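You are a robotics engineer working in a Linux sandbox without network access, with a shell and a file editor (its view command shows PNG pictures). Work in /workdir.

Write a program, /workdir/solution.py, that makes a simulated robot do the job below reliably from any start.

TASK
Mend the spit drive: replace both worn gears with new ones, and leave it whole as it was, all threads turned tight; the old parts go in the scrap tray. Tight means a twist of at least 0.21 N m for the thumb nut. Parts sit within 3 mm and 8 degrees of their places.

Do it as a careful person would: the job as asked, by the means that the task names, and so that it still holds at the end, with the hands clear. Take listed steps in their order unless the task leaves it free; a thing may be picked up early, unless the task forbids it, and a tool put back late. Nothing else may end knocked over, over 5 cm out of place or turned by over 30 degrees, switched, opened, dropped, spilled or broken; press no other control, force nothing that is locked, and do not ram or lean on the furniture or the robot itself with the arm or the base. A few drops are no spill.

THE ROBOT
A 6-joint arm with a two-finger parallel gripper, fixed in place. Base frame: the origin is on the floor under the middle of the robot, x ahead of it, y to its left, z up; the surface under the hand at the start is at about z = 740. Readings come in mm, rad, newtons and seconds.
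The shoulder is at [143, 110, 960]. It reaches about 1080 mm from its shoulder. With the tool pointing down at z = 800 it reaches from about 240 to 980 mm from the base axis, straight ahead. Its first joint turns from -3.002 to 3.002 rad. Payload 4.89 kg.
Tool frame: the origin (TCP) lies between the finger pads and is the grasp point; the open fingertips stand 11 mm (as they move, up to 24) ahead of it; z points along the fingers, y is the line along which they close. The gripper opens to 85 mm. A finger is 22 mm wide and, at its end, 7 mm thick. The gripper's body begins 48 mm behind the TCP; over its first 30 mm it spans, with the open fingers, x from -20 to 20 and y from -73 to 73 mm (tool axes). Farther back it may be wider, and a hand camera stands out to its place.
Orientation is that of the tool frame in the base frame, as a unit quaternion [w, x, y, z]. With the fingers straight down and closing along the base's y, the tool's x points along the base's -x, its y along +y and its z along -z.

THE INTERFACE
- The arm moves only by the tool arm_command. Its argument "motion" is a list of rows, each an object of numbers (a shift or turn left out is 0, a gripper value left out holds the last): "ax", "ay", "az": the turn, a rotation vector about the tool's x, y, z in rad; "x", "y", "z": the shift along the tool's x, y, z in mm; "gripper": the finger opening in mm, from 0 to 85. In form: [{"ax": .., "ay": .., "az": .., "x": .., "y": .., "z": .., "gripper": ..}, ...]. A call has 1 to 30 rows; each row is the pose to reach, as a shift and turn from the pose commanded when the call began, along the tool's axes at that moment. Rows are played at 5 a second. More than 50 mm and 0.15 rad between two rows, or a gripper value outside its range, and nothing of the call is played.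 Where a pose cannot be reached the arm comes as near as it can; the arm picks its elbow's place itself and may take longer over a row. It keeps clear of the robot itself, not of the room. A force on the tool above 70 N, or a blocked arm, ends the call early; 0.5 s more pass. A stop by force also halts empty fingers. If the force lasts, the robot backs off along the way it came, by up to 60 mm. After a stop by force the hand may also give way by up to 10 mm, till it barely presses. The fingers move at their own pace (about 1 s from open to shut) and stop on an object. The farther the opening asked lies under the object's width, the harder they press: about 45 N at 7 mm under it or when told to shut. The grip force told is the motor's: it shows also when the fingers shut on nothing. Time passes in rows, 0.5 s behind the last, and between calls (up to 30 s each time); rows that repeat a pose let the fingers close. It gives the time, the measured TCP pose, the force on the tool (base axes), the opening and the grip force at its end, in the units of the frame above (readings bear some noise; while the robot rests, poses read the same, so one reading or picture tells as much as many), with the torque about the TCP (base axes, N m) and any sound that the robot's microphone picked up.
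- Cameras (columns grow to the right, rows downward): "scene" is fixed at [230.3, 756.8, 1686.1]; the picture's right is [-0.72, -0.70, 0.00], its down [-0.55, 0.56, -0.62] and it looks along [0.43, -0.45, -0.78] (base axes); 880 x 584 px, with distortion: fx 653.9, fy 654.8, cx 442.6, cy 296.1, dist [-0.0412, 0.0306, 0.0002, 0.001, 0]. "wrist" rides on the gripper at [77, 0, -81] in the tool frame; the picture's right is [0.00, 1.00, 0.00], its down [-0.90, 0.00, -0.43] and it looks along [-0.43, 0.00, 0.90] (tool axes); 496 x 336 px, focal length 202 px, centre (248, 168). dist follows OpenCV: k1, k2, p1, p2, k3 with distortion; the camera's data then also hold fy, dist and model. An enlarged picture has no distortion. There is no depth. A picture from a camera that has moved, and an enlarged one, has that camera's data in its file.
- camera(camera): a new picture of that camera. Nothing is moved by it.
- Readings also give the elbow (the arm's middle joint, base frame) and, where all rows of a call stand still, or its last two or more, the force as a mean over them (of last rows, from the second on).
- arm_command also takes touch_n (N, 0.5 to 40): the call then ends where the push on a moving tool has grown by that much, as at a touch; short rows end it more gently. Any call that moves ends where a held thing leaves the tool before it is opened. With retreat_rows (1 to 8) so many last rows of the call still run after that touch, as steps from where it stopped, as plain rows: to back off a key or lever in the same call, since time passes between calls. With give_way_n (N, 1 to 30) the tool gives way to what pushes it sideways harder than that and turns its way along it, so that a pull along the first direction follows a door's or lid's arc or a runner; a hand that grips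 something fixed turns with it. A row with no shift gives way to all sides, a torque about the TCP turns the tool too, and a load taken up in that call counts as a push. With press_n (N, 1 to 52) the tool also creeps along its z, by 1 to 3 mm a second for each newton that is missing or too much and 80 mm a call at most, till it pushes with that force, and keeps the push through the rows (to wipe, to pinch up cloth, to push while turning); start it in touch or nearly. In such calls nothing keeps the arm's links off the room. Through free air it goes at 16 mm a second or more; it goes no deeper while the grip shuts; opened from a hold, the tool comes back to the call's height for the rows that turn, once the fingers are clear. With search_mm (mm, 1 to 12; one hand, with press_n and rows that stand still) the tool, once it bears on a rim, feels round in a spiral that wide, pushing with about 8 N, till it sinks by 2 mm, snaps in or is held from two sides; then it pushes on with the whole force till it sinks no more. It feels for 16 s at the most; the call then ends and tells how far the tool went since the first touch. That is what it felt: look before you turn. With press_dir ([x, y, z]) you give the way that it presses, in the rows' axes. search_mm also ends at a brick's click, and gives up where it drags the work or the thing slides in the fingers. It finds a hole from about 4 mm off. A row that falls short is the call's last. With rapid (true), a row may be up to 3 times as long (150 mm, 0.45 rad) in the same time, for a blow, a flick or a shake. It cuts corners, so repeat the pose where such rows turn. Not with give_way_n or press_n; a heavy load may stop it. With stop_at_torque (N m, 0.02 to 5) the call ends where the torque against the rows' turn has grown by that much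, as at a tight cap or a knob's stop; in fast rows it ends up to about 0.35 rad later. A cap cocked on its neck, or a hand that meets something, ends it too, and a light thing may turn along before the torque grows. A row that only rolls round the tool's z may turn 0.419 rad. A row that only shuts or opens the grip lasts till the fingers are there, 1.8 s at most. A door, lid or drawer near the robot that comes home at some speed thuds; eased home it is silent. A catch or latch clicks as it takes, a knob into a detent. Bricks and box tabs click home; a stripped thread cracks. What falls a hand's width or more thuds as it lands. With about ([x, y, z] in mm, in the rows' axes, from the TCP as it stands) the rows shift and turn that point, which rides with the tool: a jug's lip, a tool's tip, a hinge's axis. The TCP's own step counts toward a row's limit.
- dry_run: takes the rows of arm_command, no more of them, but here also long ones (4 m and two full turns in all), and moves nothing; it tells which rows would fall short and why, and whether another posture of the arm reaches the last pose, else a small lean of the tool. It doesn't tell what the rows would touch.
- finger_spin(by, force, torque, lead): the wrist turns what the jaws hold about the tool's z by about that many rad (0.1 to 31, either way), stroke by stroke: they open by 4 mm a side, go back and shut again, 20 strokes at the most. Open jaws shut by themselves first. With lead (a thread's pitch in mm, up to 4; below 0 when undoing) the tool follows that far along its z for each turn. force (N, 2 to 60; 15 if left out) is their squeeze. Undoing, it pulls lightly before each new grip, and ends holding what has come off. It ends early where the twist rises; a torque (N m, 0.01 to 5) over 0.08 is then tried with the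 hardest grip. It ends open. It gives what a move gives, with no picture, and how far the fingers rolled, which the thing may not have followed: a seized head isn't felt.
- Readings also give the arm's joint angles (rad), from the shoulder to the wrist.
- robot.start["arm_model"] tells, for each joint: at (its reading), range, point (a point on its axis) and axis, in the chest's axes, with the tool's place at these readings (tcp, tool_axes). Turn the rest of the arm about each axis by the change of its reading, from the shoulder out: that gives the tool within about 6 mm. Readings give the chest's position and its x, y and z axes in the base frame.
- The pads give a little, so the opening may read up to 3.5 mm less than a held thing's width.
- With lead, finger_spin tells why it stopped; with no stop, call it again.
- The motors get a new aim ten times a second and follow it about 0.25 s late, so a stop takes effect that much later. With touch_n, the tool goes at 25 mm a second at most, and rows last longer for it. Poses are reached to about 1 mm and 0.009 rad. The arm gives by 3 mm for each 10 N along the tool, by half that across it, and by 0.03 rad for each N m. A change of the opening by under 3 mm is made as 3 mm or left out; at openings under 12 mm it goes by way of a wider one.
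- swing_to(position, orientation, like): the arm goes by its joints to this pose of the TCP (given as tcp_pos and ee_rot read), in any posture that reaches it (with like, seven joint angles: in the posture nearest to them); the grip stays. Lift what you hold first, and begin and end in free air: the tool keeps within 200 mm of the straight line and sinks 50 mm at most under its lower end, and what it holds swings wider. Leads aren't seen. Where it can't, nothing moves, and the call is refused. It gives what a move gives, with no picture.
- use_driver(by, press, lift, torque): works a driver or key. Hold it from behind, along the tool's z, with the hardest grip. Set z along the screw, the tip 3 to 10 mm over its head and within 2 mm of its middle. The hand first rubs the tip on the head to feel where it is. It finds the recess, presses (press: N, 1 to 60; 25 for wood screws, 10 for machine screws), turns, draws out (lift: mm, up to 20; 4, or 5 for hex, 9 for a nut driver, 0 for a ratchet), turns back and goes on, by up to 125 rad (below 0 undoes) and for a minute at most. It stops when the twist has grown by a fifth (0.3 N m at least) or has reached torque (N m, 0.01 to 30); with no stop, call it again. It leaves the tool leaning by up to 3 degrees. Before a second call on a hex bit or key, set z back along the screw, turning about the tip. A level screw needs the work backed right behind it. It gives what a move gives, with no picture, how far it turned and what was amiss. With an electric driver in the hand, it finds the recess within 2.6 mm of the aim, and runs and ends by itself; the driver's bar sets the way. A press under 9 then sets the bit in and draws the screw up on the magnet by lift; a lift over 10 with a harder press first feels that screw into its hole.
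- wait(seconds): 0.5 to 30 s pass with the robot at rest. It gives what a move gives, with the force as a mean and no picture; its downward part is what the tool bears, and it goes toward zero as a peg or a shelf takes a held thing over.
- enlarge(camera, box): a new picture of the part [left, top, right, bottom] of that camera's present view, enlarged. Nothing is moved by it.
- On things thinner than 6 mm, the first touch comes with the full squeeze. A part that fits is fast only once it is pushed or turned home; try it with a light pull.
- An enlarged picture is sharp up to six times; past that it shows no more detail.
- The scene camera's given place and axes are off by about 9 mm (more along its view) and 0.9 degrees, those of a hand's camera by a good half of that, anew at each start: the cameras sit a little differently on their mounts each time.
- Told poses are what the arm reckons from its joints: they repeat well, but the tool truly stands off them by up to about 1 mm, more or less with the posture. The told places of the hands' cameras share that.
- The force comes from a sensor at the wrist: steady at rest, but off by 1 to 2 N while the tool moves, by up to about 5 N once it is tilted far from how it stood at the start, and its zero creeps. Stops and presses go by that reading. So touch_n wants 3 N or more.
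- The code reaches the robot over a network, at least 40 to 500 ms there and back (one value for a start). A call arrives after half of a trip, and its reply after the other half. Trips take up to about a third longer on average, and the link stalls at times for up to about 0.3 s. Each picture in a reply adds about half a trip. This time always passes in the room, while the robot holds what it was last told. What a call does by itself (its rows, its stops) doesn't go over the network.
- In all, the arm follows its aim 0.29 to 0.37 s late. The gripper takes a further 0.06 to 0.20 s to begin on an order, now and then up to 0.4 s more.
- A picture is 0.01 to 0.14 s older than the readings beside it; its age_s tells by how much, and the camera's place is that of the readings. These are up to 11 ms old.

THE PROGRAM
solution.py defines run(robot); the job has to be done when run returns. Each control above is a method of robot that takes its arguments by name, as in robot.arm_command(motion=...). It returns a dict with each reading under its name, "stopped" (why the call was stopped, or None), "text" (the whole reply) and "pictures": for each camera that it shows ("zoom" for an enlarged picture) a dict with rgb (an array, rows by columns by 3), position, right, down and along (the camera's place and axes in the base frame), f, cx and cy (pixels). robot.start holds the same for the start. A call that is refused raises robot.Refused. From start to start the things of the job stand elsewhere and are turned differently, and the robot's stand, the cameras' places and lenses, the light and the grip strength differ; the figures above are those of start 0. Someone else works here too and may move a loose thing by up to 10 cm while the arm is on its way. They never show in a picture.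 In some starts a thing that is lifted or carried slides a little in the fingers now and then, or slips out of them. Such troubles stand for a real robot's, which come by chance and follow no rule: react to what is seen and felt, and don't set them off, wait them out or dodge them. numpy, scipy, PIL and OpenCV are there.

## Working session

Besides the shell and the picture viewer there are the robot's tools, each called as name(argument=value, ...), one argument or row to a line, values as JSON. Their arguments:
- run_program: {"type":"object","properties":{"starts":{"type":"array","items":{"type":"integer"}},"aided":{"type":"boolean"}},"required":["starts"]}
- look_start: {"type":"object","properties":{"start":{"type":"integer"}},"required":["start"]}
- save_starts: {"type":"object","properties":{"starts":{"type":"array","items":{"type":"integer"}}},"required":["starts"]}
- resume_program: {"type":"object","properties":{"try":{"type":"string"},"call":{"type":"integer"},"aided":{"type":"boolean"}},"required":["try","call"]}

Start 0 reads:
clock: 0.0
tcp_pos: [569.0, -216.5, 1080.2]
ee_rot: [0.0, 0.0, 1.0, 0.0]
wrist_force: [0.1, -0.1, 0.2]
moment: [0.03, 0.02, 0.0]
grip_width: 85.3
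grip_force: 0.1
joint angles: [-0.648, 0.117, 0.0, 1.609, 1.726, 1.571, -0.648]
elbow: [104.1, -23.9, 1382.1]
chest position: [-0.2, -0.2, 959.9]
chest axes: [[1.0, 0.0, 0.0], [0.0, 1.0, 0.0], [0.0, 0.0, 1.0]]
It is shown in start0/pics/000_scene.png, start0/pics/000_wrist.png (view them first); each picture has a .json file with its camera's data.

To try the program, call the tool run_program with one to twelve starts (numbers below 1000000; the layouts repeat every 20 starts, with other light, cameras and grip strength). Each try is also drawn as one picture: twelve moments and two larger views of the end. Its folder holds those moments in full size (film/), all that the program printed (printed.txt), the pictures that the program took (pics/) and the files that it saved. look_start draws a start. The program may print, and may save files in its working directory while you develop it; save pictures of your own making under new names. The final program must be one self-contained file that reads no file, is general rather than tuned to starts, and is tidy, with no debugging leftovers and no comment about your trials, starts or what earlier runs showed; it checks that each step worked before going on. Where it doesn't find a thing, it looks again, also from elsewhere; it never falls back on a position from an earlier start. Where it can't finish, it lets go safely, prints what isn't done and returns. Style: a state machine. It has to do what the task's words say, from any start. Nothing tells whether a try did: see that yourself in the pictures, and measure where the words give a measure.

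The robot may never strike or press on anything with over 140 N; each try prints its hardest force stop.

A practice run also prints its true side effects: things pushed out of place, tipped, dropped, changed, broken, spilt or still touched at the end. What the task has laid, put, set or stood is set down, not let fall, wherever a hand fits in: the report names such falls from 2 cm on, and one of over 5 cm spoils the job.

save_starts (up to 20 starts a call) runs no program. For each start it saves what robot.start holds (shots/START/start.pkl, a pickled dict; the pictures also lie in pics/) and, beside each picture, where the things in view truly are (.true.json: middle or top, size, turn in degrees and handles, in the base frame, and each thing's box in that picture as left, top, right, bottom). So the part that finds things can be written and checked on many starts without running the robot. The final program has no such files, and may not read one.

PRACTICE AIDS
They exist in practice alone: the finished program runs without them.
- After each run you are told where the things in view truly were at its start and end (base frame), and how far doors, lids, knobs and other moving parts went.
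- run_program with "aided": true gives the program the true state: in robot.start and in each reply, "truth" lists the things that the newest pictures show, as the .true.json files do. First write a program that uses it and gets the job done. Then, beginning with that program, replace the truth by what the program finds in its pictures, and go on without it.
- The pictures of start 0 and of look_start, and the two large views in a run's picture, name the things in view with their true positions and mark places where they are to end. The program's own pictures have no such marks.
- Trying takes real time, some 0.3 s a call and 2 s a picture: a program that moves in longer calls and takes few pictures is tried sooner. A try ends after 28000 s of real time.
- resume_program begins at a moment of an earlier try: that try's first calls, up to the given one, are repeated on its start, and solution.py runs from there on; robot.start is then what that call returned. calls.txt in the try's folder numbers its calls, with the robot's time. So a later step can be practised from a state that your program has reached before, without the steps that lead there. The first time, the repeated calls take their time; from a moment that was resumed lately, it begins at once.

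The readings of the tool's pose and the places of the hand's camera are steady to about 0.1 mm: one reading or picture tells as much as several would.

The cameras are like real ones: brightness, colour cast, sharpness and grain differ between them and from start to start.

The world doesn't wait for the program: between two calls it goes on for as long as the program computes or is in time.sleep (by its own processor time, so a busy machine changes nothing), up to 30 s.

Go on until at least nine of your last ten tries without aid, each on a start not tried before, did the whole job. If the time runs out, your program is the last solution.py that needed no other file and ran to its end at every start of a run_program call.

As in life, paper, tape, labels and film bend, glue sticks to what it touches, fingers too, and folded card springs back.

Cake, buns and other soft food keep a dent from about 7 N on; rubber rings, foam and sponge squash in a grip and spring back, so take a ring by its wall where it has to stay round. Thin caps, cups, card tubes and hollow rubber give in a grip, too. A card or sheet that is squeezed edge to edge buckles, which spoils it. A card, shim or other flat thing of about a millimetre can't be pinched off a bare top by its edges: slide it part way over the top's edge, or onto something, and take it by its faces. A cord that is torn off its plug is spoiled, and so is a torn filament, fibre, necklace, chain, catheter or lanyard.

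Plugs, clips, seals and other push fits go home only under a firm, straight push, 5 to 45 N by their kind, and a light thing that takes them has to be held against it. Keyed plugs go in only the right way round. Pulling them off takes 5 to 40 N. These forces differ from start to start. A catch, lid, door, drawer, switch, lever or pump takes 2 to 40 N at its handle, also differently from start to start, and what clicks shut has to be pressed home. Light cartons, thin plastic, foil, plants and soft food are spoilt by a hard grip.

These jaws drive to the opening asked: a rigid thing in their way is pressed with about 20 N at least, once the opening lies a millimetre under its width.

```bash
cd /workdir; ls -laR . | head -50; cat start0/pics/*.json; nproc; free -g; python3 -c "import cv2, numpy, scipy; print(cv2.__version__, numpy.__version__, scipy.__version__)"
```

```text
.:
total 16
drwxr-xr-x  4 agent agent 4096 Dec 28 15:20 .
drwxr-xr-x 22 root  root  4096 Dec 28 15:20 ..
drwxr-xr-x  2 agent agent 4096 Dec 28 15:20 pics
drwxr-xr-x  3 agent agent 4096 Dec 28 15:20 start0

./pics:
total 8
drwxr-xr-x 2 agent agent 4096 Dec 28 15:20 .
drwxr-xr-x 4 agent agent 4096 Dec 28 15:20 ..

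./start0:
total 12
drwxr-xr-x 3 agent agent 4096 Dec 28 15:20 .
drwxr-xr-x 4 agent agent 4096 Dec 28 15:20 ..
drwxr-xr-x 2 agent agent 4096 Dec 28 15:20 pics

./start0/pics:
total 900
drwxr-xr-x 2 agent agent   4096 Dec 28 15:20 .
drwxr-xr-x 3 agent agent   4096 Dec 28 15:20 ..
-rw-r--r-- 1 agent agent    272 Jan  1  1970 000_scene.json
-rw-r--r-- 1 agent agent 667856 Jan  1  1970 000_scene.png
-rw-r--r-- 1 agent agent    196 Jan  1  1970 000_wrist.json
-rw-r--r-- 1 agent agent 233434 Jan  1  1970 000_wrist.png
{"position": [230.3, 756.8, 1686.1], "right": [-0.7181, -0.6959, 0.0], "down": [-0.5455, 0.5629, -0.621], "along": [0.4322, -0.446, -0.7838], "f": 653.9, "cx": 442.6, "cy": 296.1, "fy": 654.8, "dist": [-0.0412, 0.0306, 0.0002, 0.001, 0], "model": "radial", "age_s": 0.033}{"position": [491.6, -216.9, 1160.6], "right": [0.0012, 1.0, -0.0007], "down": [0.9028, -0.0009, 0.4301], "along": [0.4301, -0.0011, -0.9028], "f": 202.1, "cx": 248.0, "cy": 168.0, "age_s": 0.026}2
               total        used        free      shared  buff/cache   available
Mem:               3           0           3           0           0           3
Swap:              0           0           0
4.12.0 2.3.5 1.16.1
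```

View /workdir/start0/pics/000_scene.png

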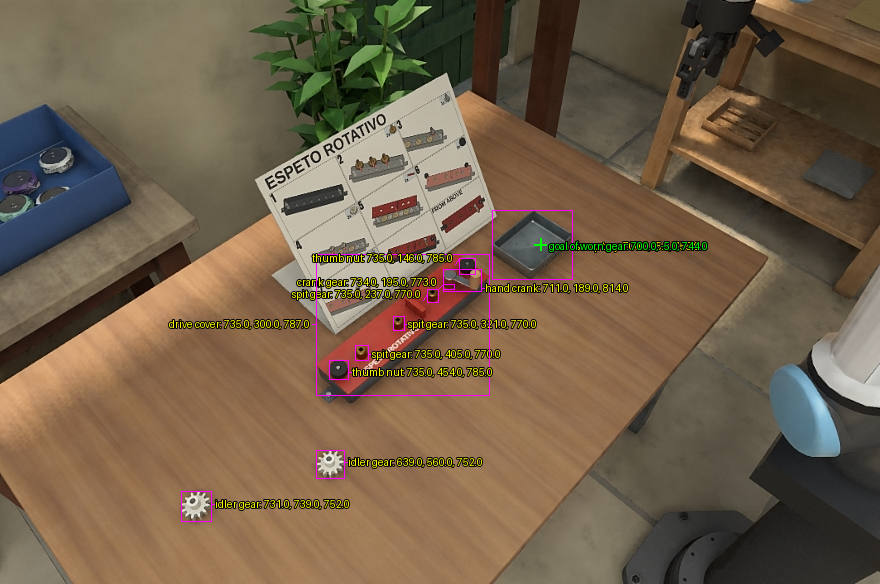

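View /workdir/start0/pics/000_wrist.png

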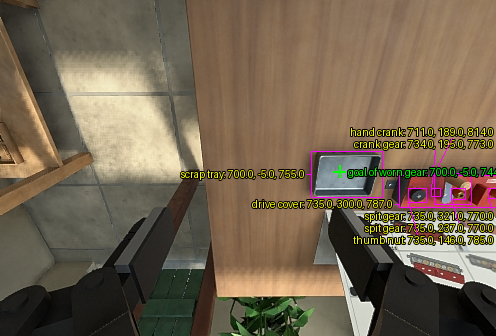

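save_starts(
  starts=[0,1,2,3,4,5,6,7,8,9,10,11,12,13,14,15,16,17,18,19],
)

```text
shots/0: start.pkl, pics/000_scene.true.json, pics/000_wrist.true.json
shots/1: start.pkl, pics/000_scene.true.json, pics/000_wrist.true.json
shots/2: start.pkl, pics/000_scene.true.json, pics/000_wrist.true.json
shots/3: start.pkl, pics/000_scene.true.json, pics/000_wrist.true.json
shots/4: start.pkl, pics/000_scene.true.json, pics/000_wrist.true.json
shots/5: start.pkl, pics/000_scene.true.json, pics/000_wrist.true.json
shots/6: start.pkl, pics/000_scene.true.json, pics/000_wrist.true.json
shots/7: start.pkl, pics/000_scene.true.json, pics/000_wrist.true.json
shots/8: start.pkl, pics/000_scene.true.json, pics/000_wrist.true.json
shots/9: start.pkl, pics/000_scene.true.json, pics/000_wrist.true.json
shots/10: start.pkl, pics/000_scene.true.json, pics/000_wrist.true.json
shots/11: start.pkl, pics/000_scene.true.json, pics/000_wrist.true.json
shots/12: start.pkl, pics/000_scene.true.json, pics/000_wrist.true.json
shots/13: start.pkl, pics/000_scene.true.json, pics/000_wrist.true.json
shots/14: start.pkl, pics/000_scene.true.json, pics/000_wrist.true.json
shots/15: start.pkl, pics/000_scene.true.json, pics/000_wrist.true.json
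shots/16: start.pkl, pics/000_scene.true.json, pics/000_wrist.true.json
shots/17: start.pkl, pics/000_scene.true.json, pics/000_wrist.true.json
shots/18: start.pkl, pics/000_scene.true.json, pics/000_wrist.true.json
shots/19: start.pkl, pics/000_scene.true.json, pics/000_wrist.true.json
```

```bash
cd /workdir; ls shots/0 shots/0/pics; cat shots/0/pics/000_scene.true.json; echo; python3 -c "
import pickle
d=pickle.load(open('shots/0/start.pkl','rb'))
for k,v in d.items():
    if k=='pictures':
        for c,p in v.items():
            print(c,{a:(b if a!='rgb' else b.shape) for a,b in p.items()})
    else: print(k,repr(v))
"
```

```text
shots/0:
pics
start.pkl

shots/0/pics:
000_scene.json
000_scene.png
000_scene.true.json
000_wrist.json
000_wrist.png
000_wrist.true.json
{"time_s": 0.0, "things": [{"name": "spit gear", "centre": [735.0, 405.0, 770.0], "size": [53.0, 53.0, 45.0], "yaw": -90.0, "tilt": 0, "foot_top_z": [748.0, 793.0], "box": [355, 345, 368, 360]}, {"name": "spit gear", "centre": [735.0, 321.0, 770.0], "size": [53.0, 53.0, 45.0], "yaw": -90.0, "tilt": 0, "foot_top_z": [748.0, 793.0], "box": [393, 316, 404, 330]}, {"name": "spit gear", "centre": [735.0, 237.0, 770.0], "size": [53.0, 53.0, 45.0], "yaw": -90.0, "tilt": 0, "foot_top_z": [748.0, 793.0], "box": [427, 289, 438, 302]}, {"name": "idler gear", "centre": [731.0, 739.0, 752.0], "size": [41.0, 41.0, 24.0], "yaw": 133.0, "tilt": 0, "foot_top_z": [740.0, 764.0], "box": [181, 491, 211, 521]}, {"name": "idler gear", "centre": [639.0, 560.0, 752.0], "size": [41.0, 41.0, 24.0], "yaw": 139.0, "tilt": 0, "foot_top_z": [740.0, 764.0], "box": [316, 450, 344, 478]}, {"name": "crank gear", "centre": [734.0, 195.0, 773.0], "size": [41.0, 41.0, 50.0], "yaw": -75.0, "tilt": 2, "foot_top_z": [748.0, 799.0], "box": [443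, 284, 454, 289]}, {"name": "drive cover", "centre": [735.0, 300.0, 787.0], "size": [340.0, 80.0, 26.0], "yaw": -90.0, "tilt": 0, "foot_top_z": [774.0, 800.0], "box": [316, 254, 489, 395]}, {"name": "thumb nut", "centre": [735.0, 454.0, 785.0], "size": [30.0, 30.0, 16.0], "yaw": -90.0, "tilt": 0, "foot_top_z": [777.0, 793.0], "box": [329, 360, 348, 379]}, {"name": "thumb nut", "centre": [735.0, 146.0, 785.0], "size": [30.0, 30.0, 16.0], "yaw": -90.0, "tilt": 0, "foot_top_z": [777.0, 793.0], "box": [459, 258, 475, 274]}, {"name": "hand crank", "centre": [711.0, 189.0, 814.0], "size": [24.0, 69.0, 52.0], "yaw": -75.0, "tilt": 2, "foot_top_z": [787.0, 841.0], "box": [443, 269, 481, 291]}, {"name": "scrap tray", "top": [700.0, -5.0, 744.0], "size": [118.0, 88.0], "yaw": -90.0}, {"name": "scrap tray", "centre": [700.0, -5.0, 755.0], "size": [130.0, 100.0, 30.0], "yaw": -90.0, "tilt": 0, "foot_top_z": [740.0, 770.0], "box": [492, 210, 572, 279]}]}
stopped None
text 'clock: 0.0\ntcp_pos: [569.0, -216.5, 1080.2]\nee_rot: [0.0, 0.0, 1.0, 0.0]\nwrist_force: [0.1, -0.1, 0.2]\nmoment: [0.03, 0.02, 0.0]\ngrip_width: 85.3\ngrip_force: 0.1\njoint angles: [-0.648, 0.117, 0.0, 1.609, 1.726, 1.571, -0.648]\nelbow: [104.1, -23.9, 1382.1]\nchest position: [-0.2, -0.2, 959.9]\nchest axes: [[1.0, 0.0, 0.0], [0.0, 1.0, 0.0], [0.0, 0.0, 1.0]]'
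clock 0.0
tcp_pos [569.0, -216.5, 1080.2]
ee_rot [0.0, 0.0, 1.0, 0.0]
wrist_force [0.1, -0.1, 0.2]
moment [0.03, 0.02, 0.0]
grip_width 85.3
grip_force 0.1
joint angles [-0.648, 0.117, 0.0, 1.609, 1.726, 1.571, -0.648]
elbow [104.1, -23.9, 1382.1]
chest position [-0.2, -0.2, 959.9]
chest axes [[1.0, 0.0, 0.0], [0.0, 1.0, 0.0], [0.0, 0.0, 1.0]]
scene {'position': array([ 230.3,  756.8, 1686.1]), 'right': array([-0.7181, -0.6959,  0.    ]), 'down': array([-0.5455,  0.5629, -0.621 ]), 'along': array([ 0.4322, -0.446 , -0.7838]), 'f': 653.9, 'cx': 442.6, 'cy': 296.1, 'fy': 654.8, 'dist': array([-0.0412,  0.0306,  0.0002,  0.001 ,  0.    ]), 'model': 'radial', 'age_s': 0.033, 'rgb': (584, 880, 3)}
wrist {'position': array([ 491.6, -216.9, 1160.6]), 'right': array([ 1.2e-03,  1.0e+00, -7.0e-04]), 'down': array([ 9.028e-01, -9.000e-04,  4.301e-01]), 'along': array([ 0.4301, -0.0011, -0.9028]), 'f': 202.1, 'cx': 248.0, 'cy': 168.0, 'age_s': 0.026, 'rgb': (336, 496, 3)}
arm_model {'at': [-0.64699, 0.11606, 0.0, 1.60884, 1.72561, 1.5708, -0.64717], 'range': [[-2.96706, 2.96706], [-1.65806, 1.95477], [0.0, 0.0], [0.03491, 2.86234], [-1.15192, 4.76475], [-2.96706, 2.96706], [-3.05433, 3.05433]], 'point': [[60.0, 0.0, 0.0], [143.2, 110.1, 0.0], [143.2, 110.1, 0.0], [103.5, -24.1, 422.1], [412.6, -257.6, 361.9], [489.1, -156.2, 361.9], [569.0, -216.5, 262.0]], 'axis': [[0.0, 0.0, 1.0], [0.6027, 0.7979, 0.0], [0.0, 0.0, 0.0], [0.6027, 0.7979, 0.0], [-0.6027, -0.7979, 0.0], [-0.7979, 0.6027, -0.0006], [0.0005, -0.0004, -1.0]], 'slides': [False, False, False, False, False, False, False], 'tcp': [569.0, -216.6, 120.0], 'tool_axes': [[-1.0, -0.0003, -0.0005], [-0.0003, 1.0, -0.0004], [0.0005, -0.0004, -1.0]]}
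```

```bash
cd /workdir; python3 -c "
import pickle, json
for s in range(20):
    d=pickle.load(open(f'shots/{s}/start.pkl','rb'))
    print('==',s,d['tcp_pos'],d['ee_rot'],d['joint angles'],d['chest position'], d['scene']['position'], d['scene']['rgb'].shape, round(d['scene']['f']), d['wrist']['f'], d['wrist'].get('dist'))
    t=json.load(open(f'shots/{s}/pics/000_scene.true.json'))
    for th in t['things']:
        if 'centre' in th and th['name'] not in ('spit gear',): print('   ',th['name'],th['centre'],th['size'],th['yaw'],th['tilt'])
"
python3 -c "
from PIL import Image
for k in range(5):
    W=Image.new('RGB',(1760,1168))
    for i in range(4):
        im=Image.open(f'/workdir/shots/{k*4+i}/pics/000_scene.png'); W.paste(im,((i%2)*880,(i//2)*584))
    W.save(f'/workdir/pics/m{k}.png')
"
```

```text
Traceback (most recent call last):
  File "<string>", line 5, in <module>
    print('==',s,d['tcp_pos'],d['ee_rot'],d['joint angles'],d['chest position'], d['scene']['position'], d['scene']['rgb'].shape, round(d['scene']['f']), d['wrist']['f'], d['wrist'].get('dist'))
                                                                                 ~^^^^^^^^^
KeyError: 'scene'
```

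```bash
cd /workdir; python3 -c "
import pickle, json
for s in range(20):
    d=pickle.load(open(f'shots/{s}/start.pkl','rb'))
    p=d['pictures']
    print('==',s,d['tcp_pos'],d['ee_rot'],d['joint angles'],d['chest position'], p['scene']['position'], p['scene']['rgb'].shape, round(p['scene']['f']), p['wrist']['f'], p['wrist'].get('dist'))
    t=json.load(open(f'shots/{s}/pics/000_scene.true.json'))
    for th in t['things']:
        if 'centre' in th and th['name'] not in ('spit gear',): print('   ',th['name'],th['centre'],th['size'],th['yaw'],th['tilt'])
"

```

```text
== 0 [569.0, -216.5, 1080.2] [0.0, 0.0, 1.0, 0.0] [-0.648, 0.117, 0.0, 1.609, 1.726, 1.571, -0.648] [-0.2, -0.2, 959.9] [ 230.3  756.8 1686.1] (584, 880, 3) 654 202.1 None
    idler gear [731.0, 739.0, 752.0] [41.0, 41.0, 24.0] 133.0 0
    idler gear [639.0, 560.0, 752.0] [41.0, 41.0, 24.0] 139.0 0
    crank gear [734.0, 195.0, 773.0] [41.0, 41.0, 50.0] -75.0 2
    drive cover [735.0, 300.0, 787.0] [340.0, 80.0, 26.0] -90.0 0
    thumb nut [735.0, 454.0, 785.0] [30.0, 30.0, 16.0] -90.0 0
    thumb nut [735.0, 146.0, 785.0] [30.0, 30.0, 16.0] -90.0 0
    hand crank [711.0, 189.0, 814.0] [24.0, 69.0, 52.0] -75.0 2
    scrap tray [700.0, -5.0, 755.0] [130.0, 100.0, 30.0] -90.0 0
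== 1 [560.1, 16.3, 1034.7] [0.0, 0.0, 1.0, 0.0] [-0.237, 0.012, 0.0, 1.838, 1.852, 1.571, -0.237] [0.0, -0.0, 960.1] [ 456.9  793.5 1403.2] (584, 880, 3) 628 202.1 None
    idler gear [578.0, 437.0, 752.0] [41.0, 41.0, 24.0] 6.0 0
    idler gear [876.0, 427.0, 752.0] [41.0, 41.0, 24.0] -129.0 0
    crank gear [734.0, 145.0, 773.0] [41.0, 41.0, 50.0] -75.0 2
    drive cover [735.0, 250.0, 787.0] [340.0, 80.0, 26.0] -90.0 0
    thumb nut [735.0, 404.0, 785.0] [30.0, 30.0, 16.0] -90.0 0
    thumb nut [735.0, 96.0, 785.0] [30.0, 30.0, 16.0] -90.0 0
    hand crank [711.0, 139.0, 814.0] [24.0, 69.0, 52.0] -75.0 2
    scrap tray [700.0, -55.0, 755.0] [130.0, 100.0, 30.0] -90.0 0
    leaflet [926.0, 131.0, 873.0] [420.0, 193.0, 265.0] -97.0 0
== 2 [215.1, 493.7, 1067.0] [0.0, -0.001, 1.0, -0.001] [1.005, 0.037, 0.0, 1.728, 1.765, 1.571, 1.004] [-0.1, 0.1, 960.0] [ 234.9  897.7 1429.4] (584, 880, 3) 666 202.1 None
    idler gear [776.0, 354.0, 752.0] [41.0, 41.0, 24.0] 48.0 0
    idler gear [597.0, 601.0, 752.0] [41.0, 41.0, 24.0] -34.0 0
    crank gear [684.0, 195.0, 773.0] [41.0, 41.0, 50.0] -75.0 2
    drive cover [685.0, 300.0, 787.0] [340.0, 80.0, 26.0] -90.0 0
    thumb nut [685.0, 454.0, 785.0] [30.0, 30.0, 16.0] -90.0 0
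    thumb nut [685.0, 146.0, 785.0] [30.0, 30.0, 16.0] -90.0 0
    hand crank [661.0, 189.0, 814.0] [24.0, 69.0, 52.0] -75.0 2
== 3 [379.0, 233.1, 1081.2] [0.0, 0.0, 1.0, 0.0] [0.284, -0.281, 0.0, 1.967, 1.686, 1.571, 0.286] [-0.1, 0.1, 959.9] [  51.9 1297.4 1600.8] (584, 880, 3) 748 202.1 None
    idler gear [656.0, 742.0, 752.0] [41.0, 41.0, 24.0] -132.0 0
    idler gear [464.0, 554.0, 752.0] [41.0, 41.0, 24.0] -135.0 0
    crank gear [634.0, 395.0, 773.0] [41.0, 41.0, 50.0] -75.0 2
    drive cover [635.0, 500.0, 787.0] [340.0, 80.0, 26.0] -90.0 0
    thumb nut [635.0, 654.0, 785.0] [30.0, 30.0, 16.0] -90.0 0
    thumb nut [635.0, 346.0, 785.0] [30.0, 30.0, 16.0] -90.0 0
    hand crank [611.0, 389.0, 814.0] [24.0, 69.0, 52.0] -75.0 2
    scrap tray [584.0, 269.0, 755.0] [130.0, 100.0, 30.0] -20.0 0
== 4 [258.3, 409.9, 1025.1] [0.002, -0.003, 1.0, 0.0] [0.824, -0.093, 0.0, 1.963, 1.873, 1.574, 0.815] [-0.1, 0.0, 960.1] [ 131.3  836.2 1503.1] (584, 880, 3) 743 202.1 None
    idler gear [714.0, 647.0, 752.0] [41.0, 41.0, 24.0] -125.0 0
    idler gear [467.0, 602.0, 752.0] [41.0, 41.0, 24.0] -171.0 0
    crank gear [634.0, 395.0, 773.0] [41.0, 41.0, 50.0] -75.0 2
    drive cover [635.0, 500.0, 787.0] [340.0, 80.0, 26.0] -90.0 0
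    thumb nut [635.0, 654.0, 785.0] [30.0, 30.0, 16.0] -90.0 0
    thumb nut [635.0, 346.0, 785.0] [30.0, 30.0, 16.0] -90.0 0
    hand crank [611.0, 389.0, 814.0] [24.0, 69.0, 52.0] -75.0 2
== 5 [558.5, -157.9, 1086.7] [0.0, 0.0, 1.0, 0.0] [-0.565, 0.04, 0.0, 1.672, 1.714, 1.571, -0.565] [-0.1, -0.1, 959.9] [  26.8  803.3 1648.9] (584, 880, 3) 748 202.1 None
    idler gear [740.0, 449.0, 752.0] [41.0, 41.0, 24.0] 102.0 0
    idler gear [762.0, 298.0, 752.0] [41.0, 41.0, 24.0] -170.0 0
    crank gear [684.0, 145.0, 773.0] [41.0, 41.0, 50.0] -75.0 2
    drive cover [685.0, 250.0, 787.0] [340.0, 80.0, 26.0] -90.0 0
    thumb nut [685.0, 404.0, 785.0] [30.0, 30.0, 16.0] -90.0 0
    thumb nut [685.0, 96.0, 785.0] [30.0, 30.0, 16.0] -90.0 0
    hand crank [661.0, 139.0, 814.0] [24.0, 69.0, 52.0] -75.0 2
    scrap tray [650.0, -55.0, 755.0] [130.0, 100.0, 30.0] -90.0 0
== 6 [375.1, -442.5, 1071.4] [0.0, -0.001, 1.0, 0.0] [-1.203, 0.096, 0.0, 1.655, 1.749, 1.571, -1.203] [0.2, 0.0, 960.1] [ 850.8  688.8 1700.8] (584, 880, 3) 748 202.1 None
    idler gear [804.0, -51.0, 752.0] [41.0, 41.0, 24.0] 32.0 0
    idler gear [913.0, 40.0, 752.0] [41.0, 41.0, 24.0] -109.0 0
    crank gear [728.0, -310.0, 773.0] [41.0, 41.0, 50.0] -120.0 2
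    drive cover [803.0, -237.0, 787.0] [340.0, 80.0, 26.0] -135.0 0
    thumb nut [912.0, -128.0, 785.0] [30.0, 30.0, 16.0] -135.0 0
    thumb nut [694.0, -345.0, 785.0] [30.0, 30.0, 16.0] -135.0 0
    hand crank [707.0, -299.0, 814.0] [24.0, 69.0, 52.0] -120.0 2
    scrap tray [562.0, -428.0, 755.0] [130.0, 100.0, 30.0] -135.0 0
== 7 [605.6, -85.8, 1024.9] [0.001, -0.001, 1.0, 0.0] [-0.401, 0.141, 0.0, 1.724, 1.868, 1.571, -0.401] [-0.1, -0.0, 960.1] [ 149.1  941.9 1825.8] (584, 880, 3) 748 202.1 None
    idler gear [550.0, 610.0, 752.0] [41.0, 41.0, 24.0] 26.0 0
    idler gear [727.0, 669.0, 752.0] [41.0, 41.0, 24.0] -80.0 0
    crank gear [684.0, 295.0, 773.0] [41.0, 41.0, 50.0] -75.0 2
    drive cover [685.0, 400.0, 787.0] [340.0, 80.0, 26.0] -90.0 0
    thumb nut [685.0, 554.0, 785.0] [30.0, 30.0, 16.0] -90.0 0
    thumb nut [685.0, 246.0, 785.0] [30.0, 30.0, 16.0] -90.0 0
    hand crank [661.0, 289.0, 814.0] [24.0, 69.0, 52.0] -75.0 2
    scrap tray [650.0, 95.0, 755.0] [130.0, 100.0, 30.0] -90.0 0
== 8 [425.0, -240.6, 1068.7] [0.0, 0.0, 1.0, 0.0] [-0.894, -0.164, 0.0, 1.911, 1.747, 1.571, -0.894] [-0.1, 0.1, 959.9] [ 385.1  702.  1573.1] (584, 880, 3) 602 202.1 None
    idler gear [678.0, 472.0, 752.0] [41.0, 41.0, 24.0] -128.0 0
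    idler gear [529.0, 456.0, 752.0] [41.0, 41.0, 24.0] -25.0 0
    crank gear [684.0, 95.0, 773.0] [41.0, 41.0, 50.0] -75.0 2
    drive cover [685.0, 200.0, 787.0] [340.0, 80.0, 26.0] -90.0 0
    thumb nut [685.0, 354.0, 785.0] [30.0, 30.0, 16.0] -90.0 0
    thumb nut [685.0, 46.0, 785.0] [30.0, 30.0, 16.0] -90.0 0
    hand crank [661.0, 89.0, 814.0] [24.0, 69.0, 52.0] -75.0 2
    scrap tray [650.0, -105.0, 755.0] [130.0, 100.0, 30.0] -90.0 0
== 9 [583.0, 31.0, 1103.5] [0.001, 0.0, 1.0, 0.0] [-0.199, 0.038, 0.0, 1.634, 1.672, 1.571, -0.199] [-0.1, -0.1, 960.0] [ 118.2  944.5 1371.8] (584, 880, 3) 726 202.1 None
    idler gear [606.0, 564.0, 752.0] [41.0, 41.0, 24.0] -27.0 0
    idler gear [432.0, 356.0, 752.0] [41.0, 41.0, 24.0] 3.0 0
    crank gear [684.0, 245.0, 773.0] [41.0, 41.0, 50.0] -75.0 2
    drive cover [685.0, 350.0, 787.0] [340.0, 80.0, 26.0] -90.0 0
    thumb nut [685.0, 504.0, 785.0] [30.0, 30.0, 16.0] -90.0 0
    thumb nut [685.0, 196.0, 785.0] [30.0, 30.0, 16.0] -90.0 0
    hand crank [661.0, 239.0, 814.0] [24.0, 69.0, 52.0] -75.0 2
    scrap tray [650.0, 45.0, 755.0] [130.0, 100.0, 30.0] -90.0 0
== 10 [377.4, 243.5, 1042.3] [0.002, -0.001, 1.0, 0.001] [0.312, -0.251, 0.0, 2.047, 1.799, 1.571, 0.311] [0.1, -0.1, 960.1] [ 410.2  987.8 1433.6] (584, 880, 3) 658 202.1 None
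    idler gear [554.0, 465.0, 752.0] [41.0, 41.0, 24.0] 109.0 0
    idler gear [613.0, 607.0, 752.0] [41.0, 41.0, 24.0] 157.0 0
    crank gear [684.0, 245.0, 773.0] [41.0, 41.0, 50.0] -75.0 2
    drive cover [685.0, 350.0, 787.0] [340.0, 80.0, 26.0] -90.0 0
    thumb nut [685.0, 504.0, 785.0] [30.0, 30.0, 16.0] -90.0 0
    thumb nut [685.0, 196.0, 785.0] [30.0, 30.0, 16.0] -90.0 0
    hand crank [661.0, 239.0, 814.0] [24.0, 69.0, 52.0] -75.0 2
    scrap tray [650.0, 45.0, 755.0] [130.0, 100.0, 30.0] -90.0 0
== 11 [559.8, -14.6, 1039.8] [0.001, 0.0, 1.0, 0.002] [-0.302, 0.009, 0.0, 1.829, 1.836, 1.567, -0.302] [-0.1, -0.0, 959.9] [ 200.7  895.1 1365.1] (584, 880, 3) 697 202.1 None
    idler gear [506.0, 199.0, 752.0] [41.0, 41.0, 24.0] 72.0 0
    idler gear [623.0, 579.0, 752.0] [41.0, 41.0, 24.0] -57.0 0
    crank gear [634.0, 195.0, 773.0] [41.0, 41.0, 50.0] -75.0 2
    drive cover [635.0, 300.0, 787.0] [340.0, 80.0, 26.0] -90.0 0
    thumb nut [635.0, 454.0, 785.0] [30.0, 30.0, 16.0] -90.0 0
    thumb nut [635.0, 146.0, 785.0] [30.0, 30.0, 16.0] -90.0 0
    hand crank [611.0, 189.0, 814.0] [24.0, 69.0, 52.0] -75.0 2
    scrap tray [589.0, 66.0, 755.0] [130.0, 100.0, 30.0] 155.0 0
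== 12 [560.2, -18.1, 1103.9] [0.0, 0.0, 1.0, 0.0] [-0.307, -0.019, 0.0, 1.689, 1.67, 1.571, -0.307] [0.1, 0.0, 960.0] [ 383.   807.4 1574. ] (584, 880, 3) 542 202.1 None
    idler gear [463.0, 641.0, 752.0] [41.0, 41.0, 24.0] 76.0 0
    idler gear [637.0, 607.0, 752.0] [41.0, 41.0, 24.0] -66.0 0
    crank gear [734.0, 245.0, 773.0] [41.0, 41.0, 50.0] -75.0 2
    drive cover [735.0, 350.0, 787.0] [340.0, 80.0, 26.0] -90.0 0
    thumb nut [735.0, 504.0, 785.0] [30.0, 30.0, 16.0] -90.0 0
    thumb nut [735.0, 196.0, 785.0] [30.0, 30.0, 16.0] -90.0 0
    hand crank [711.0, 239.0, 814.0] [24.0, 69.0, 52.0] -75.0 2
    scrap tray [607.0, 234.0, 755.0] [130.0, 100.0, 30.0] -129.0 0
== 13 [556.9, 59.5, 1100.7] [0.0, 0.0, 1.0, -0.001] [-0.15, -0.017, 0.0, 1.696, 1.679, 1.573, -0.15] [-0.0, 0.2, 959.9] [ 346.3 1063.1 1509.1] (584, 880, 3) 579 202.1 None
    idler gear [619.0, 811.0, 752.0] [41.0, 41.0, 24.0] -146.0 0
    idler gear [574.0, 676.0, 752.0] [41.0, 41.0, 24.0] -142.0 0
    crank gear [634.0, 295.0, 773.0] [41.0, 41.0, 50.0] -75.0 2
    drive cover [635.0, 400.0, 787.0] [340.0, 80.0, 26.0] -90.0 0
    thumb nut [635.0, 554.0, 785.0] [30.0, 30.0, 16.0] -90.0 0
    thumb nut [635.0, 246.0, 785.0] [30.0, 30.0, 16.0] -90.0 0
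    hand crank [611.0, 289.0, 814.0] [24.0, 69.0, 52.0] -75.0 2
    scrap tray [600.0, 95.0, 755.0] [130.0, 100.0, 30.0] -90.0 0
== 14 [598.7, -117.3, 1076.1] [0.001, 0.0, 1.0, 0.0] [-0.459, 0.112, 0.0, 1.623, 1.738, 1.571, -0.461] [-0.1, -0.1, 960.0] [ 197.1  981.7 1395.3] (584, 880, 3) 594 202.1 None
    idler gear [749.0, 436.0, 752.0] [41.0, 41.0, 24.0] -68.0 0
    idler gear [561.0, 682.0, 752.0] [41.0, 41.0, 24.0] 21.0 0
    crank gear [634.0, 145.0, 773.0] [41.0, 41.0, 50.0] -75.0 2
    drive cover [635.0, 250.0, 787.0] [340.0, 80.0, 26.0] -90.0 0
    thumb nut [635.0, 404.0, 785.0] [30.0, 30.0, 16.0] -90.0 0
    thumb nut [635.0, 96.0, 785.0] [30.0, 30.0, 16.0] -90.0 0
    hand crank [611.0, 139.0, 814.0] [24.0, 69.0, 52.0] -75.0 2
    scrap tray [600.0, -55.0, 755.0] [130.0, 100.0, 30.0] -90.0 0
== 15 [329.6, 440.8, 1074.6] [0.0, 0.0, 1.0, 0.0] [0.759, 0.031, 0.0, 1.714, 1.745, 1.571, 0.759] [0.2, 0.1, 960.0] [ 389.8 -413.1 1512.1] (584, 880, 3) 615 202.1 None
    idler gear [724.0, 570.0, 752.0] [41.0, 41.0, 24.0] -176.0 0
    idler gear [488.0, 365.0, 752.0] [41.0, 41.0, 24.0] -109.0 0
    crank gear [634.0, 145.0, 773.0] [41.0, 41.0, 50.0] -75.0 2
    drive cover [635.0, 250.0, 787.0] [340.0, 80.0, 26.0] -90.0 0
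    thumb nut [635.0, 404.0, 785.0] [30.0, 30.0, 16.0] -90.0 0
    thumb nut [635.0, 96.0, 785.0] [30.0, 30.0, 16.0] -90.0 0
    hand crank [611.0, 139.0, 814.0] [24.0, 69.0, 52.0] -75.0 2
== 16 [559.6, -29.3, 1096.1] [0.0, 0.0, 1.0, 0.0] [-0.33, -0.017, 0.0, 1.707, 1.691, 1.571, -0.33] [-0.1, -0.0, 960.0] [  59.2  995.8 1679.2] (584, 880, 3) 748 202.1 None
    idler gear [483.0, 352.0, 752.0] [41.0, 41.0, 24.0] 5.0 0
    idler gear [642.0, 561.0, 752.0] [41.0, 41.0, 24.0] 82.0 0
    crank gear [634.0, 145.0, 773.0] [41.0, 41.0, 50.0] -75.0 2
    drive cover [635.0, 250.0, 787.0] [340.0, 80.0, 26.0] -90.0 0
    thumb nut [635.0, 404.0, 785.0] [30.0, 30.0, 16.0] -90.0 0
    thumb nut [635.0, 96.0, 785.0] [30.0, 30.0, 16.0] -90.0 0
    hand crank [611.0, 139.0, 814.0] [24.0, 69.0, 52.0] -75.0 2
    scrap tray [600.0, -55.0, 755.0] [130.0, 100.0, 30.0] -90.0 0
== 17 [432.1, 293.0, 1096.3] [0.0, 0.0, 1.0, 0.0] [0.38, -0.084, 0.0, 1.77, 1.686, 1.571, 0.38] [-0.0, -0.0, 960.1] [ 192.5 -250.6 1423.4] (584, 880, 3) 648 202.1 None
    idler gear [519.0, 562.0, 752.0] [41.0, 41.0, 24.0] -39.0 0
    idler gear [801.0, 321.0, 752.0] [41.0, 41.0, 24.0] 36.0 0
    crank gear [684.0, 145.0, 773.0] [41.0, 41.0, 50.0] -75.0 2
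    drive cover [685.0, 250.0, 787.0] [340.0, 80.0, 26.0] -90.0 0
    thumb nut [685.0, 404.0, 785.0] [30.0, 30.0, 16.0] -90.0 0
    thumb nut [685.0, 96.0, 785.0] [30.0, 30.0, 16.0] -90.0 0
    hand crank [661.0, 139.0, 814.0] [24.0, 69.0, 52.0] -75.0 2
== 18 [553.8, 158.5, 1075.9] [0.0, 0.0, 1.0, 0.0] [0.049, 0.035, 0.0, 1.709, 1.742, 1.571, 0.049] [0.1, -0.1, 959.9] [ -65.6 -312.4 1429. ] (584, 880, 3) 748 202.1 None
    idler gear [696.0, 439.0, 752.0] [41.0, 41.0, 24.0] 81.0 0
    idler gear [368.0, 361.0, 752.0] [41.0, 41.0, 24.0] -86.0 0
    crank gear [634.0, 145.0, 773.0] [41.0, 41.0, 50.0] -75.0 2
    drive cover [635.0, 250.0, 787.0] [340.0, 80.0, 26.0] -90.0 0
    thumb nut [635.0, 404.0, 785.0] [30.0, 30.0, 16.0] -90.0 0
    thumb nut [635.0, 96.0, 785.0] [30.0, 30.0, 16.0] -90.0 0
    hand crank [611.0, 139.0, 814.0] [24.0, 69.0, 52.0] -75.0 2
    scrap tray [600.0, -55.0, 755.0] [130.0, 100.0, 30.0] -90.0 0
    leaflet [863.0, 232.0, 873.0] [420.0, 193.0, 265.0] -90.0 0
== 19 [309.3, 419.6, 1019.5] [0.001, 0.0, 1.0, 0.0] [0.757, -0.007, 0.0, 1.899, 1.894, 1.571, 0.756] [-0.0, -0.0, 960.0] [ 424.1 -211.7 1584.7] (584, 880, 3) 613 202.1 None
    idler gear [750.0, 553.0, 752.0] [41.0, 41.0, 24.0] -10.0 0
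    idler gear [602.0, 339.0, 752.0] [41.0, 41.0, 24.0] -156.0 0
    crank gear [734.0, 195.0, 773.0] [41.0, 41.0, 50.0] -75.0 2
    drive cover [735.0, 300.0, 787.0] [340.0, 80.0, 26.0] -90.0 0
    thumb nut [735.0, 454.0, 785.0] [30.0, 30.0, 16.0] -90.0 0
    thumb nut [735.0, 146.0, 785.0] [30.0, 30.0, 16.0] -90.0 0
    hand crank [711.0, 189.0, 814.0] [24.0, 69.0, 52.0] -75.0 2
```

View /workdir/pics/m0.png

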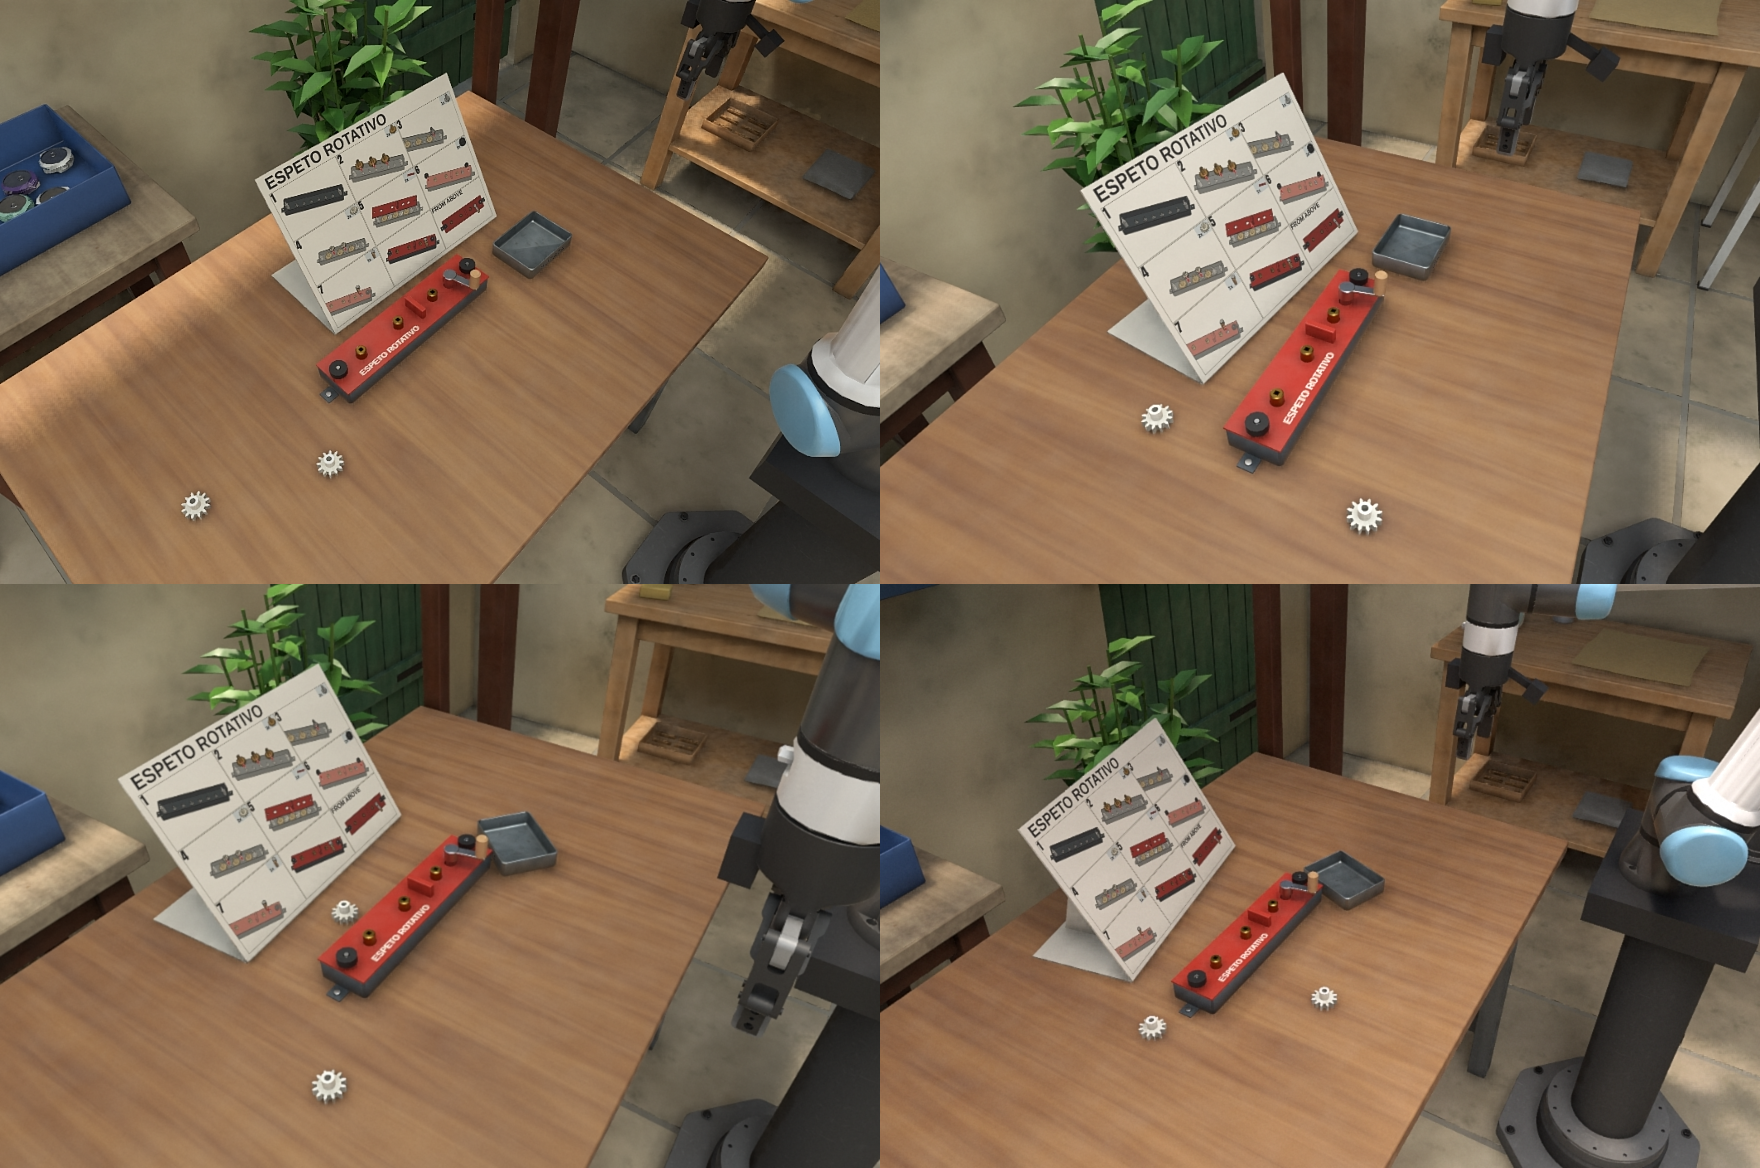

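```bash
cd /workdir; python3 -c "
from PIL import Image
W=Image.new('RGB',(1760,1168))
for i in range(16):
    im=Image.open(f'/workdir/shots/{4+i}/pics/000_scene.png').resize((440,292),Image.LANCZOS); W.paste(im,((i%4)*440,(i//4)*292))
W.save(f'/workdir/pics/m_all.png')
"; python3 -c "
import json
for s in range(20):
    for c in ('scene','wrist'):
        t=json.load(open(f'shots/{s}/pics/000_{c}.true.json'))
        print(s,c,[(th['name'],th.get('centre',th.get('top')),th['yaw']) for th in t['things'] if th['name'] in ('leaflet','scrap tray') and 'centre' in th], set(th['name'] for th in t['things'])-{'leaflet','scrap tray','spit gear','idler gear','thumb nut','crank gear','hand crank','drive cover'})
"
```

```text
0 scene [('scrap tray', [700.0, -5.0, 755.0], -90.0)] set()
0 wrist [('scrap tray', [700.0, -5.0, 755.0], -90.0)] set()
1 scene [('scrap tray', [700.0, -55.0, 755.0], -90.0), ('leaflet', [926.0, 131.0, 873.0], -97.0)] set()
1 wrist [('scrap tray', [700.0, -55.0, 755.0], -90.0), ('leaflet', [926.0, 131.0, 873.0], -97.0)] set()
2 scene [] set()
2 wrist [] set()
3 scene [('scrap tray', [584.0, 269.0, 755.0], -20.0)] set()
3 wrist [('scrap tray', [584.0, 269.0, 755.0], -20.0)] set()
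4 scene [] set()
4 wrist [] set()
5 scene [('scrap tray', [650.0, -55.0, 755.0], -90.0)] set()
5 wrist [('scrap tray', [650.0, -55.0, 755.0], -90.0)] set()
6 scene [('scrap tray', [562.0, -428.0, 755.0], -135.0)] set()
6 wrist [('scrap tray', [562.0, -428.0, 755.0], -135.0)] set()
7 scene [('scrap tray', [650.0, 95.0, 755.0], -90.0)] set()
7 wrist [('scrap tray', [650.0, 95.0, 755.0], -90.0)] set()
8 scene [('scrap tray', [650.0, -105.0, 755.0], -90.0)] set()
8 wrist [('scrap tray', [650.0, -105.0, 755.0], -90.0)] set()
9 scene [('scrap tray', [650.0, 45.0, 755.0], -90.0)] set()
9 wrist [('scrap tray', [650.0, 45.0, 755.0], -90.0)] set()
10 scene [('scrap tray', [650.0, 45.0, 755.0], -90.0)] set()
10 wrist [('scrap tray', [650.0, 45.0, 755.0], -90.0)] set()
11 scene [('scrap tray', [589.0, 66.0, 755.0], 155.0)] set()
11 wrist [('scrap tray', [589.0, 66.0, 755.0], 155.0)] set()
12 scene [('scrap tray', [607.0, 234.0, 755.0], -129.0)] set()
12 wrist [('scrap tray', [607.0, 234.0, 755.0], -129.0)] set()
13 scene [('scrap tray', [600.0, 95.0, 755.0], -90.0)] set()
13 wrist [('scrap tray', [600.0, 95.0, 755.0], -90.0)] set()
14 scene [('scrap tray', [600.0, -55.0, 755.0], -90.0)] set()
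14 wrist [('scrap tray', [600.0, -55.0, 755.0], -90.0)] set()
15 scene [] set()
15 wrist [] set()
16 scene [('scrap tray', [600.0, -55.0, 755.0], -90.0)] set()
16 wrist [('scrap tray', [600.0, -55.0, 755.0], -90.0)] set()
17 scene [] set()
17 wrist [] set()
18 scene [('scrap tray', [600.0, -55.0, 755.0], -90.0), ('leaflet', [863.0, 232.0, 873.0], -90.0)] set()
18 wrist [('scrap tray', [600.0, -55.0, 755.0], -90.0), ('leaflet', [863.0, 232.0, 873.0], -90.0)] set()
19 scene [] set()
19 wrist [] set()
```

View /workdir/pics/m_all.png

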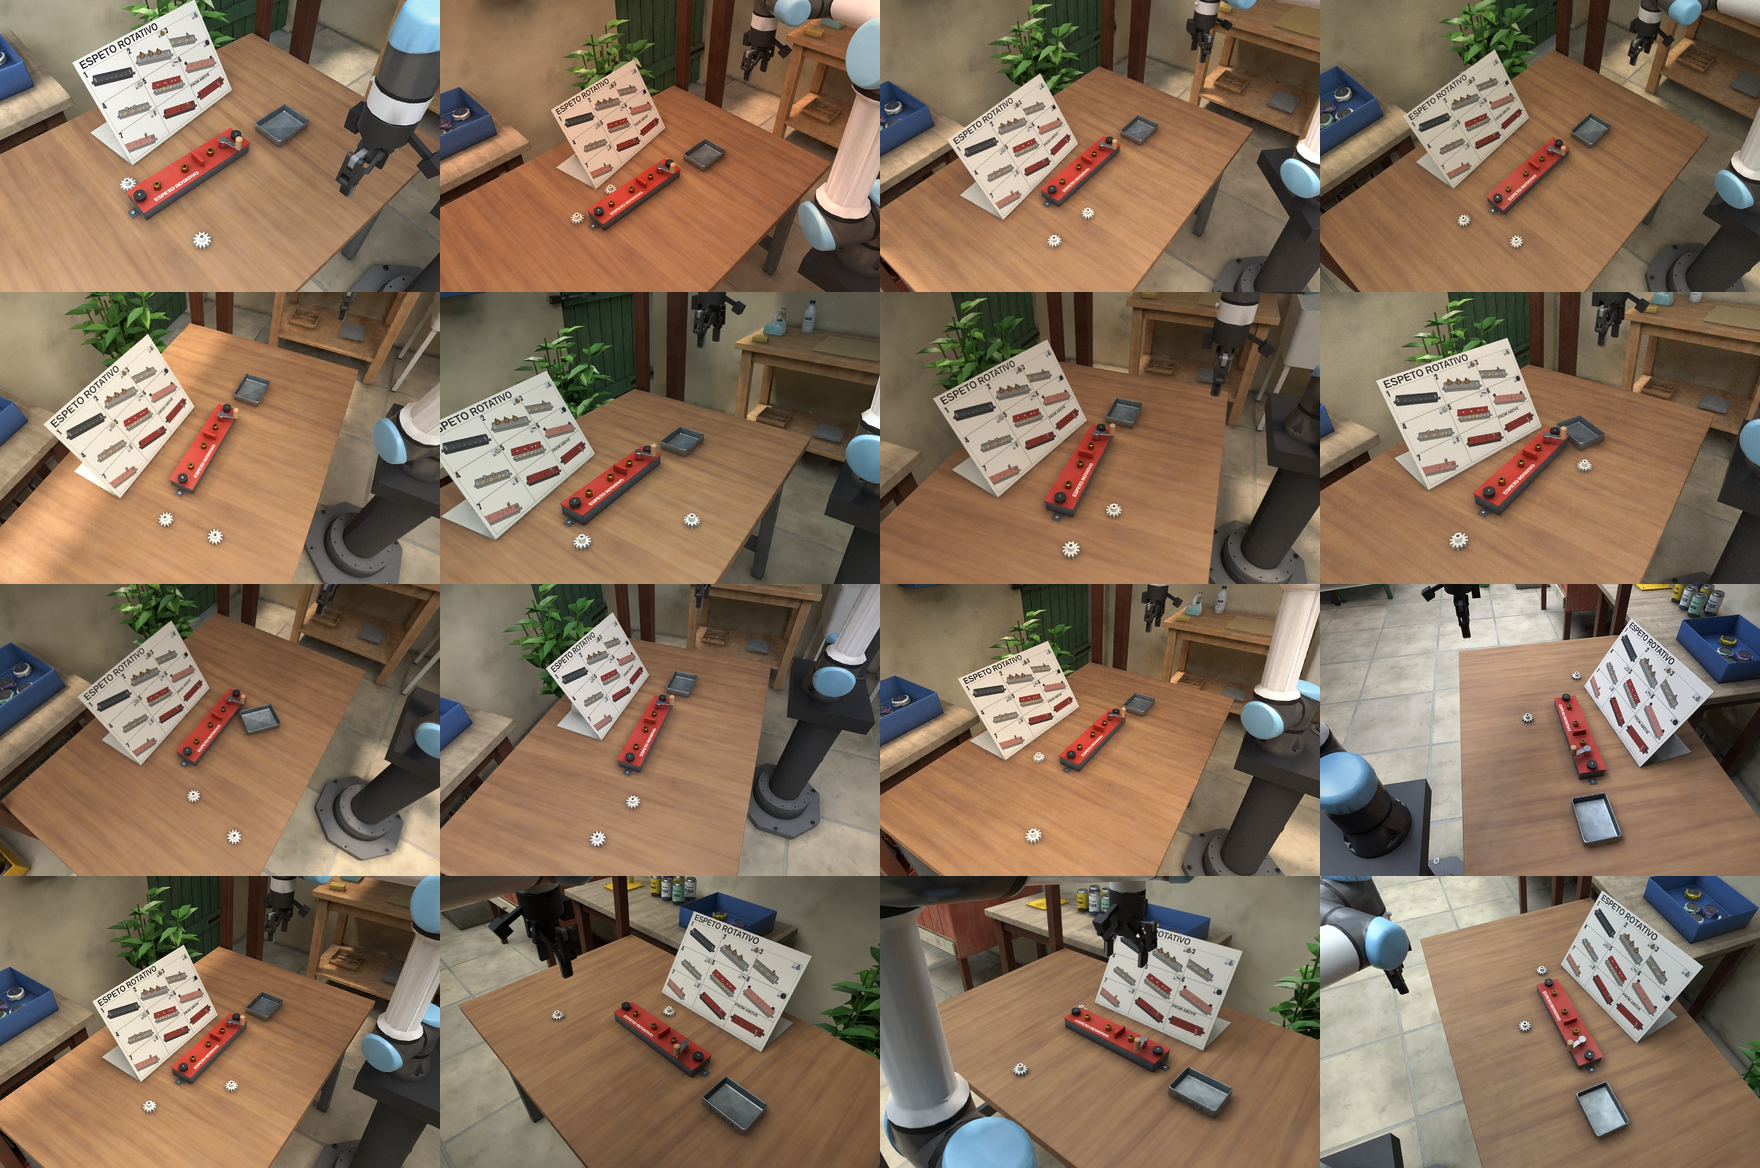

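```bash
cd /workdir; cat > solution.py <<'EOF'
import numpy as np
from scipy.spatial.transform import Rotation as Rot
from PIL import Image

def Rq(q): return Rot.from_quat([q[1],q[2],q[3],q[0]]).as_matrix()
def run(robot):
    s=robot.start
    print([k for k in s], s.get('truth'))
    print([m for m in dir(robot) if not m.startswith('_')])
    def enl(cam,box,name):
        r=robot.enlarge(camera=cam,box=box)
        p=r['pictures']['zoom']
        print(name,{k:v for k,v in p.items() if k!='rgb'},p['rgb'].shape, r.get('clock'), list(r))
        Image.fromarray(p['rgb']).save(name+'.png')
    enl('scene',[130,0,470,330],'z_leaf')
    enl('scene',[170,110,320,220],'z_leaf1')
    enl('scene',[280,40,430,150],'z_leaf2')
    enl('scene',[210,200,360,310],'z_leaf3')
    enl('scene',[310,130,460,240],'z_leaf4')
    enl('scene',[410,240,520,330],'z_crank')
    enl('scene',[240,340,400,450],'z_nut')
    enl('scene',[360,450,450,510],'z_gear')
    r=robot.arm_command(motion=[{'z':10}])
    print(r['text']); print(list(r), list(r['pictures']))
EOF
```

```text
(no output)
```

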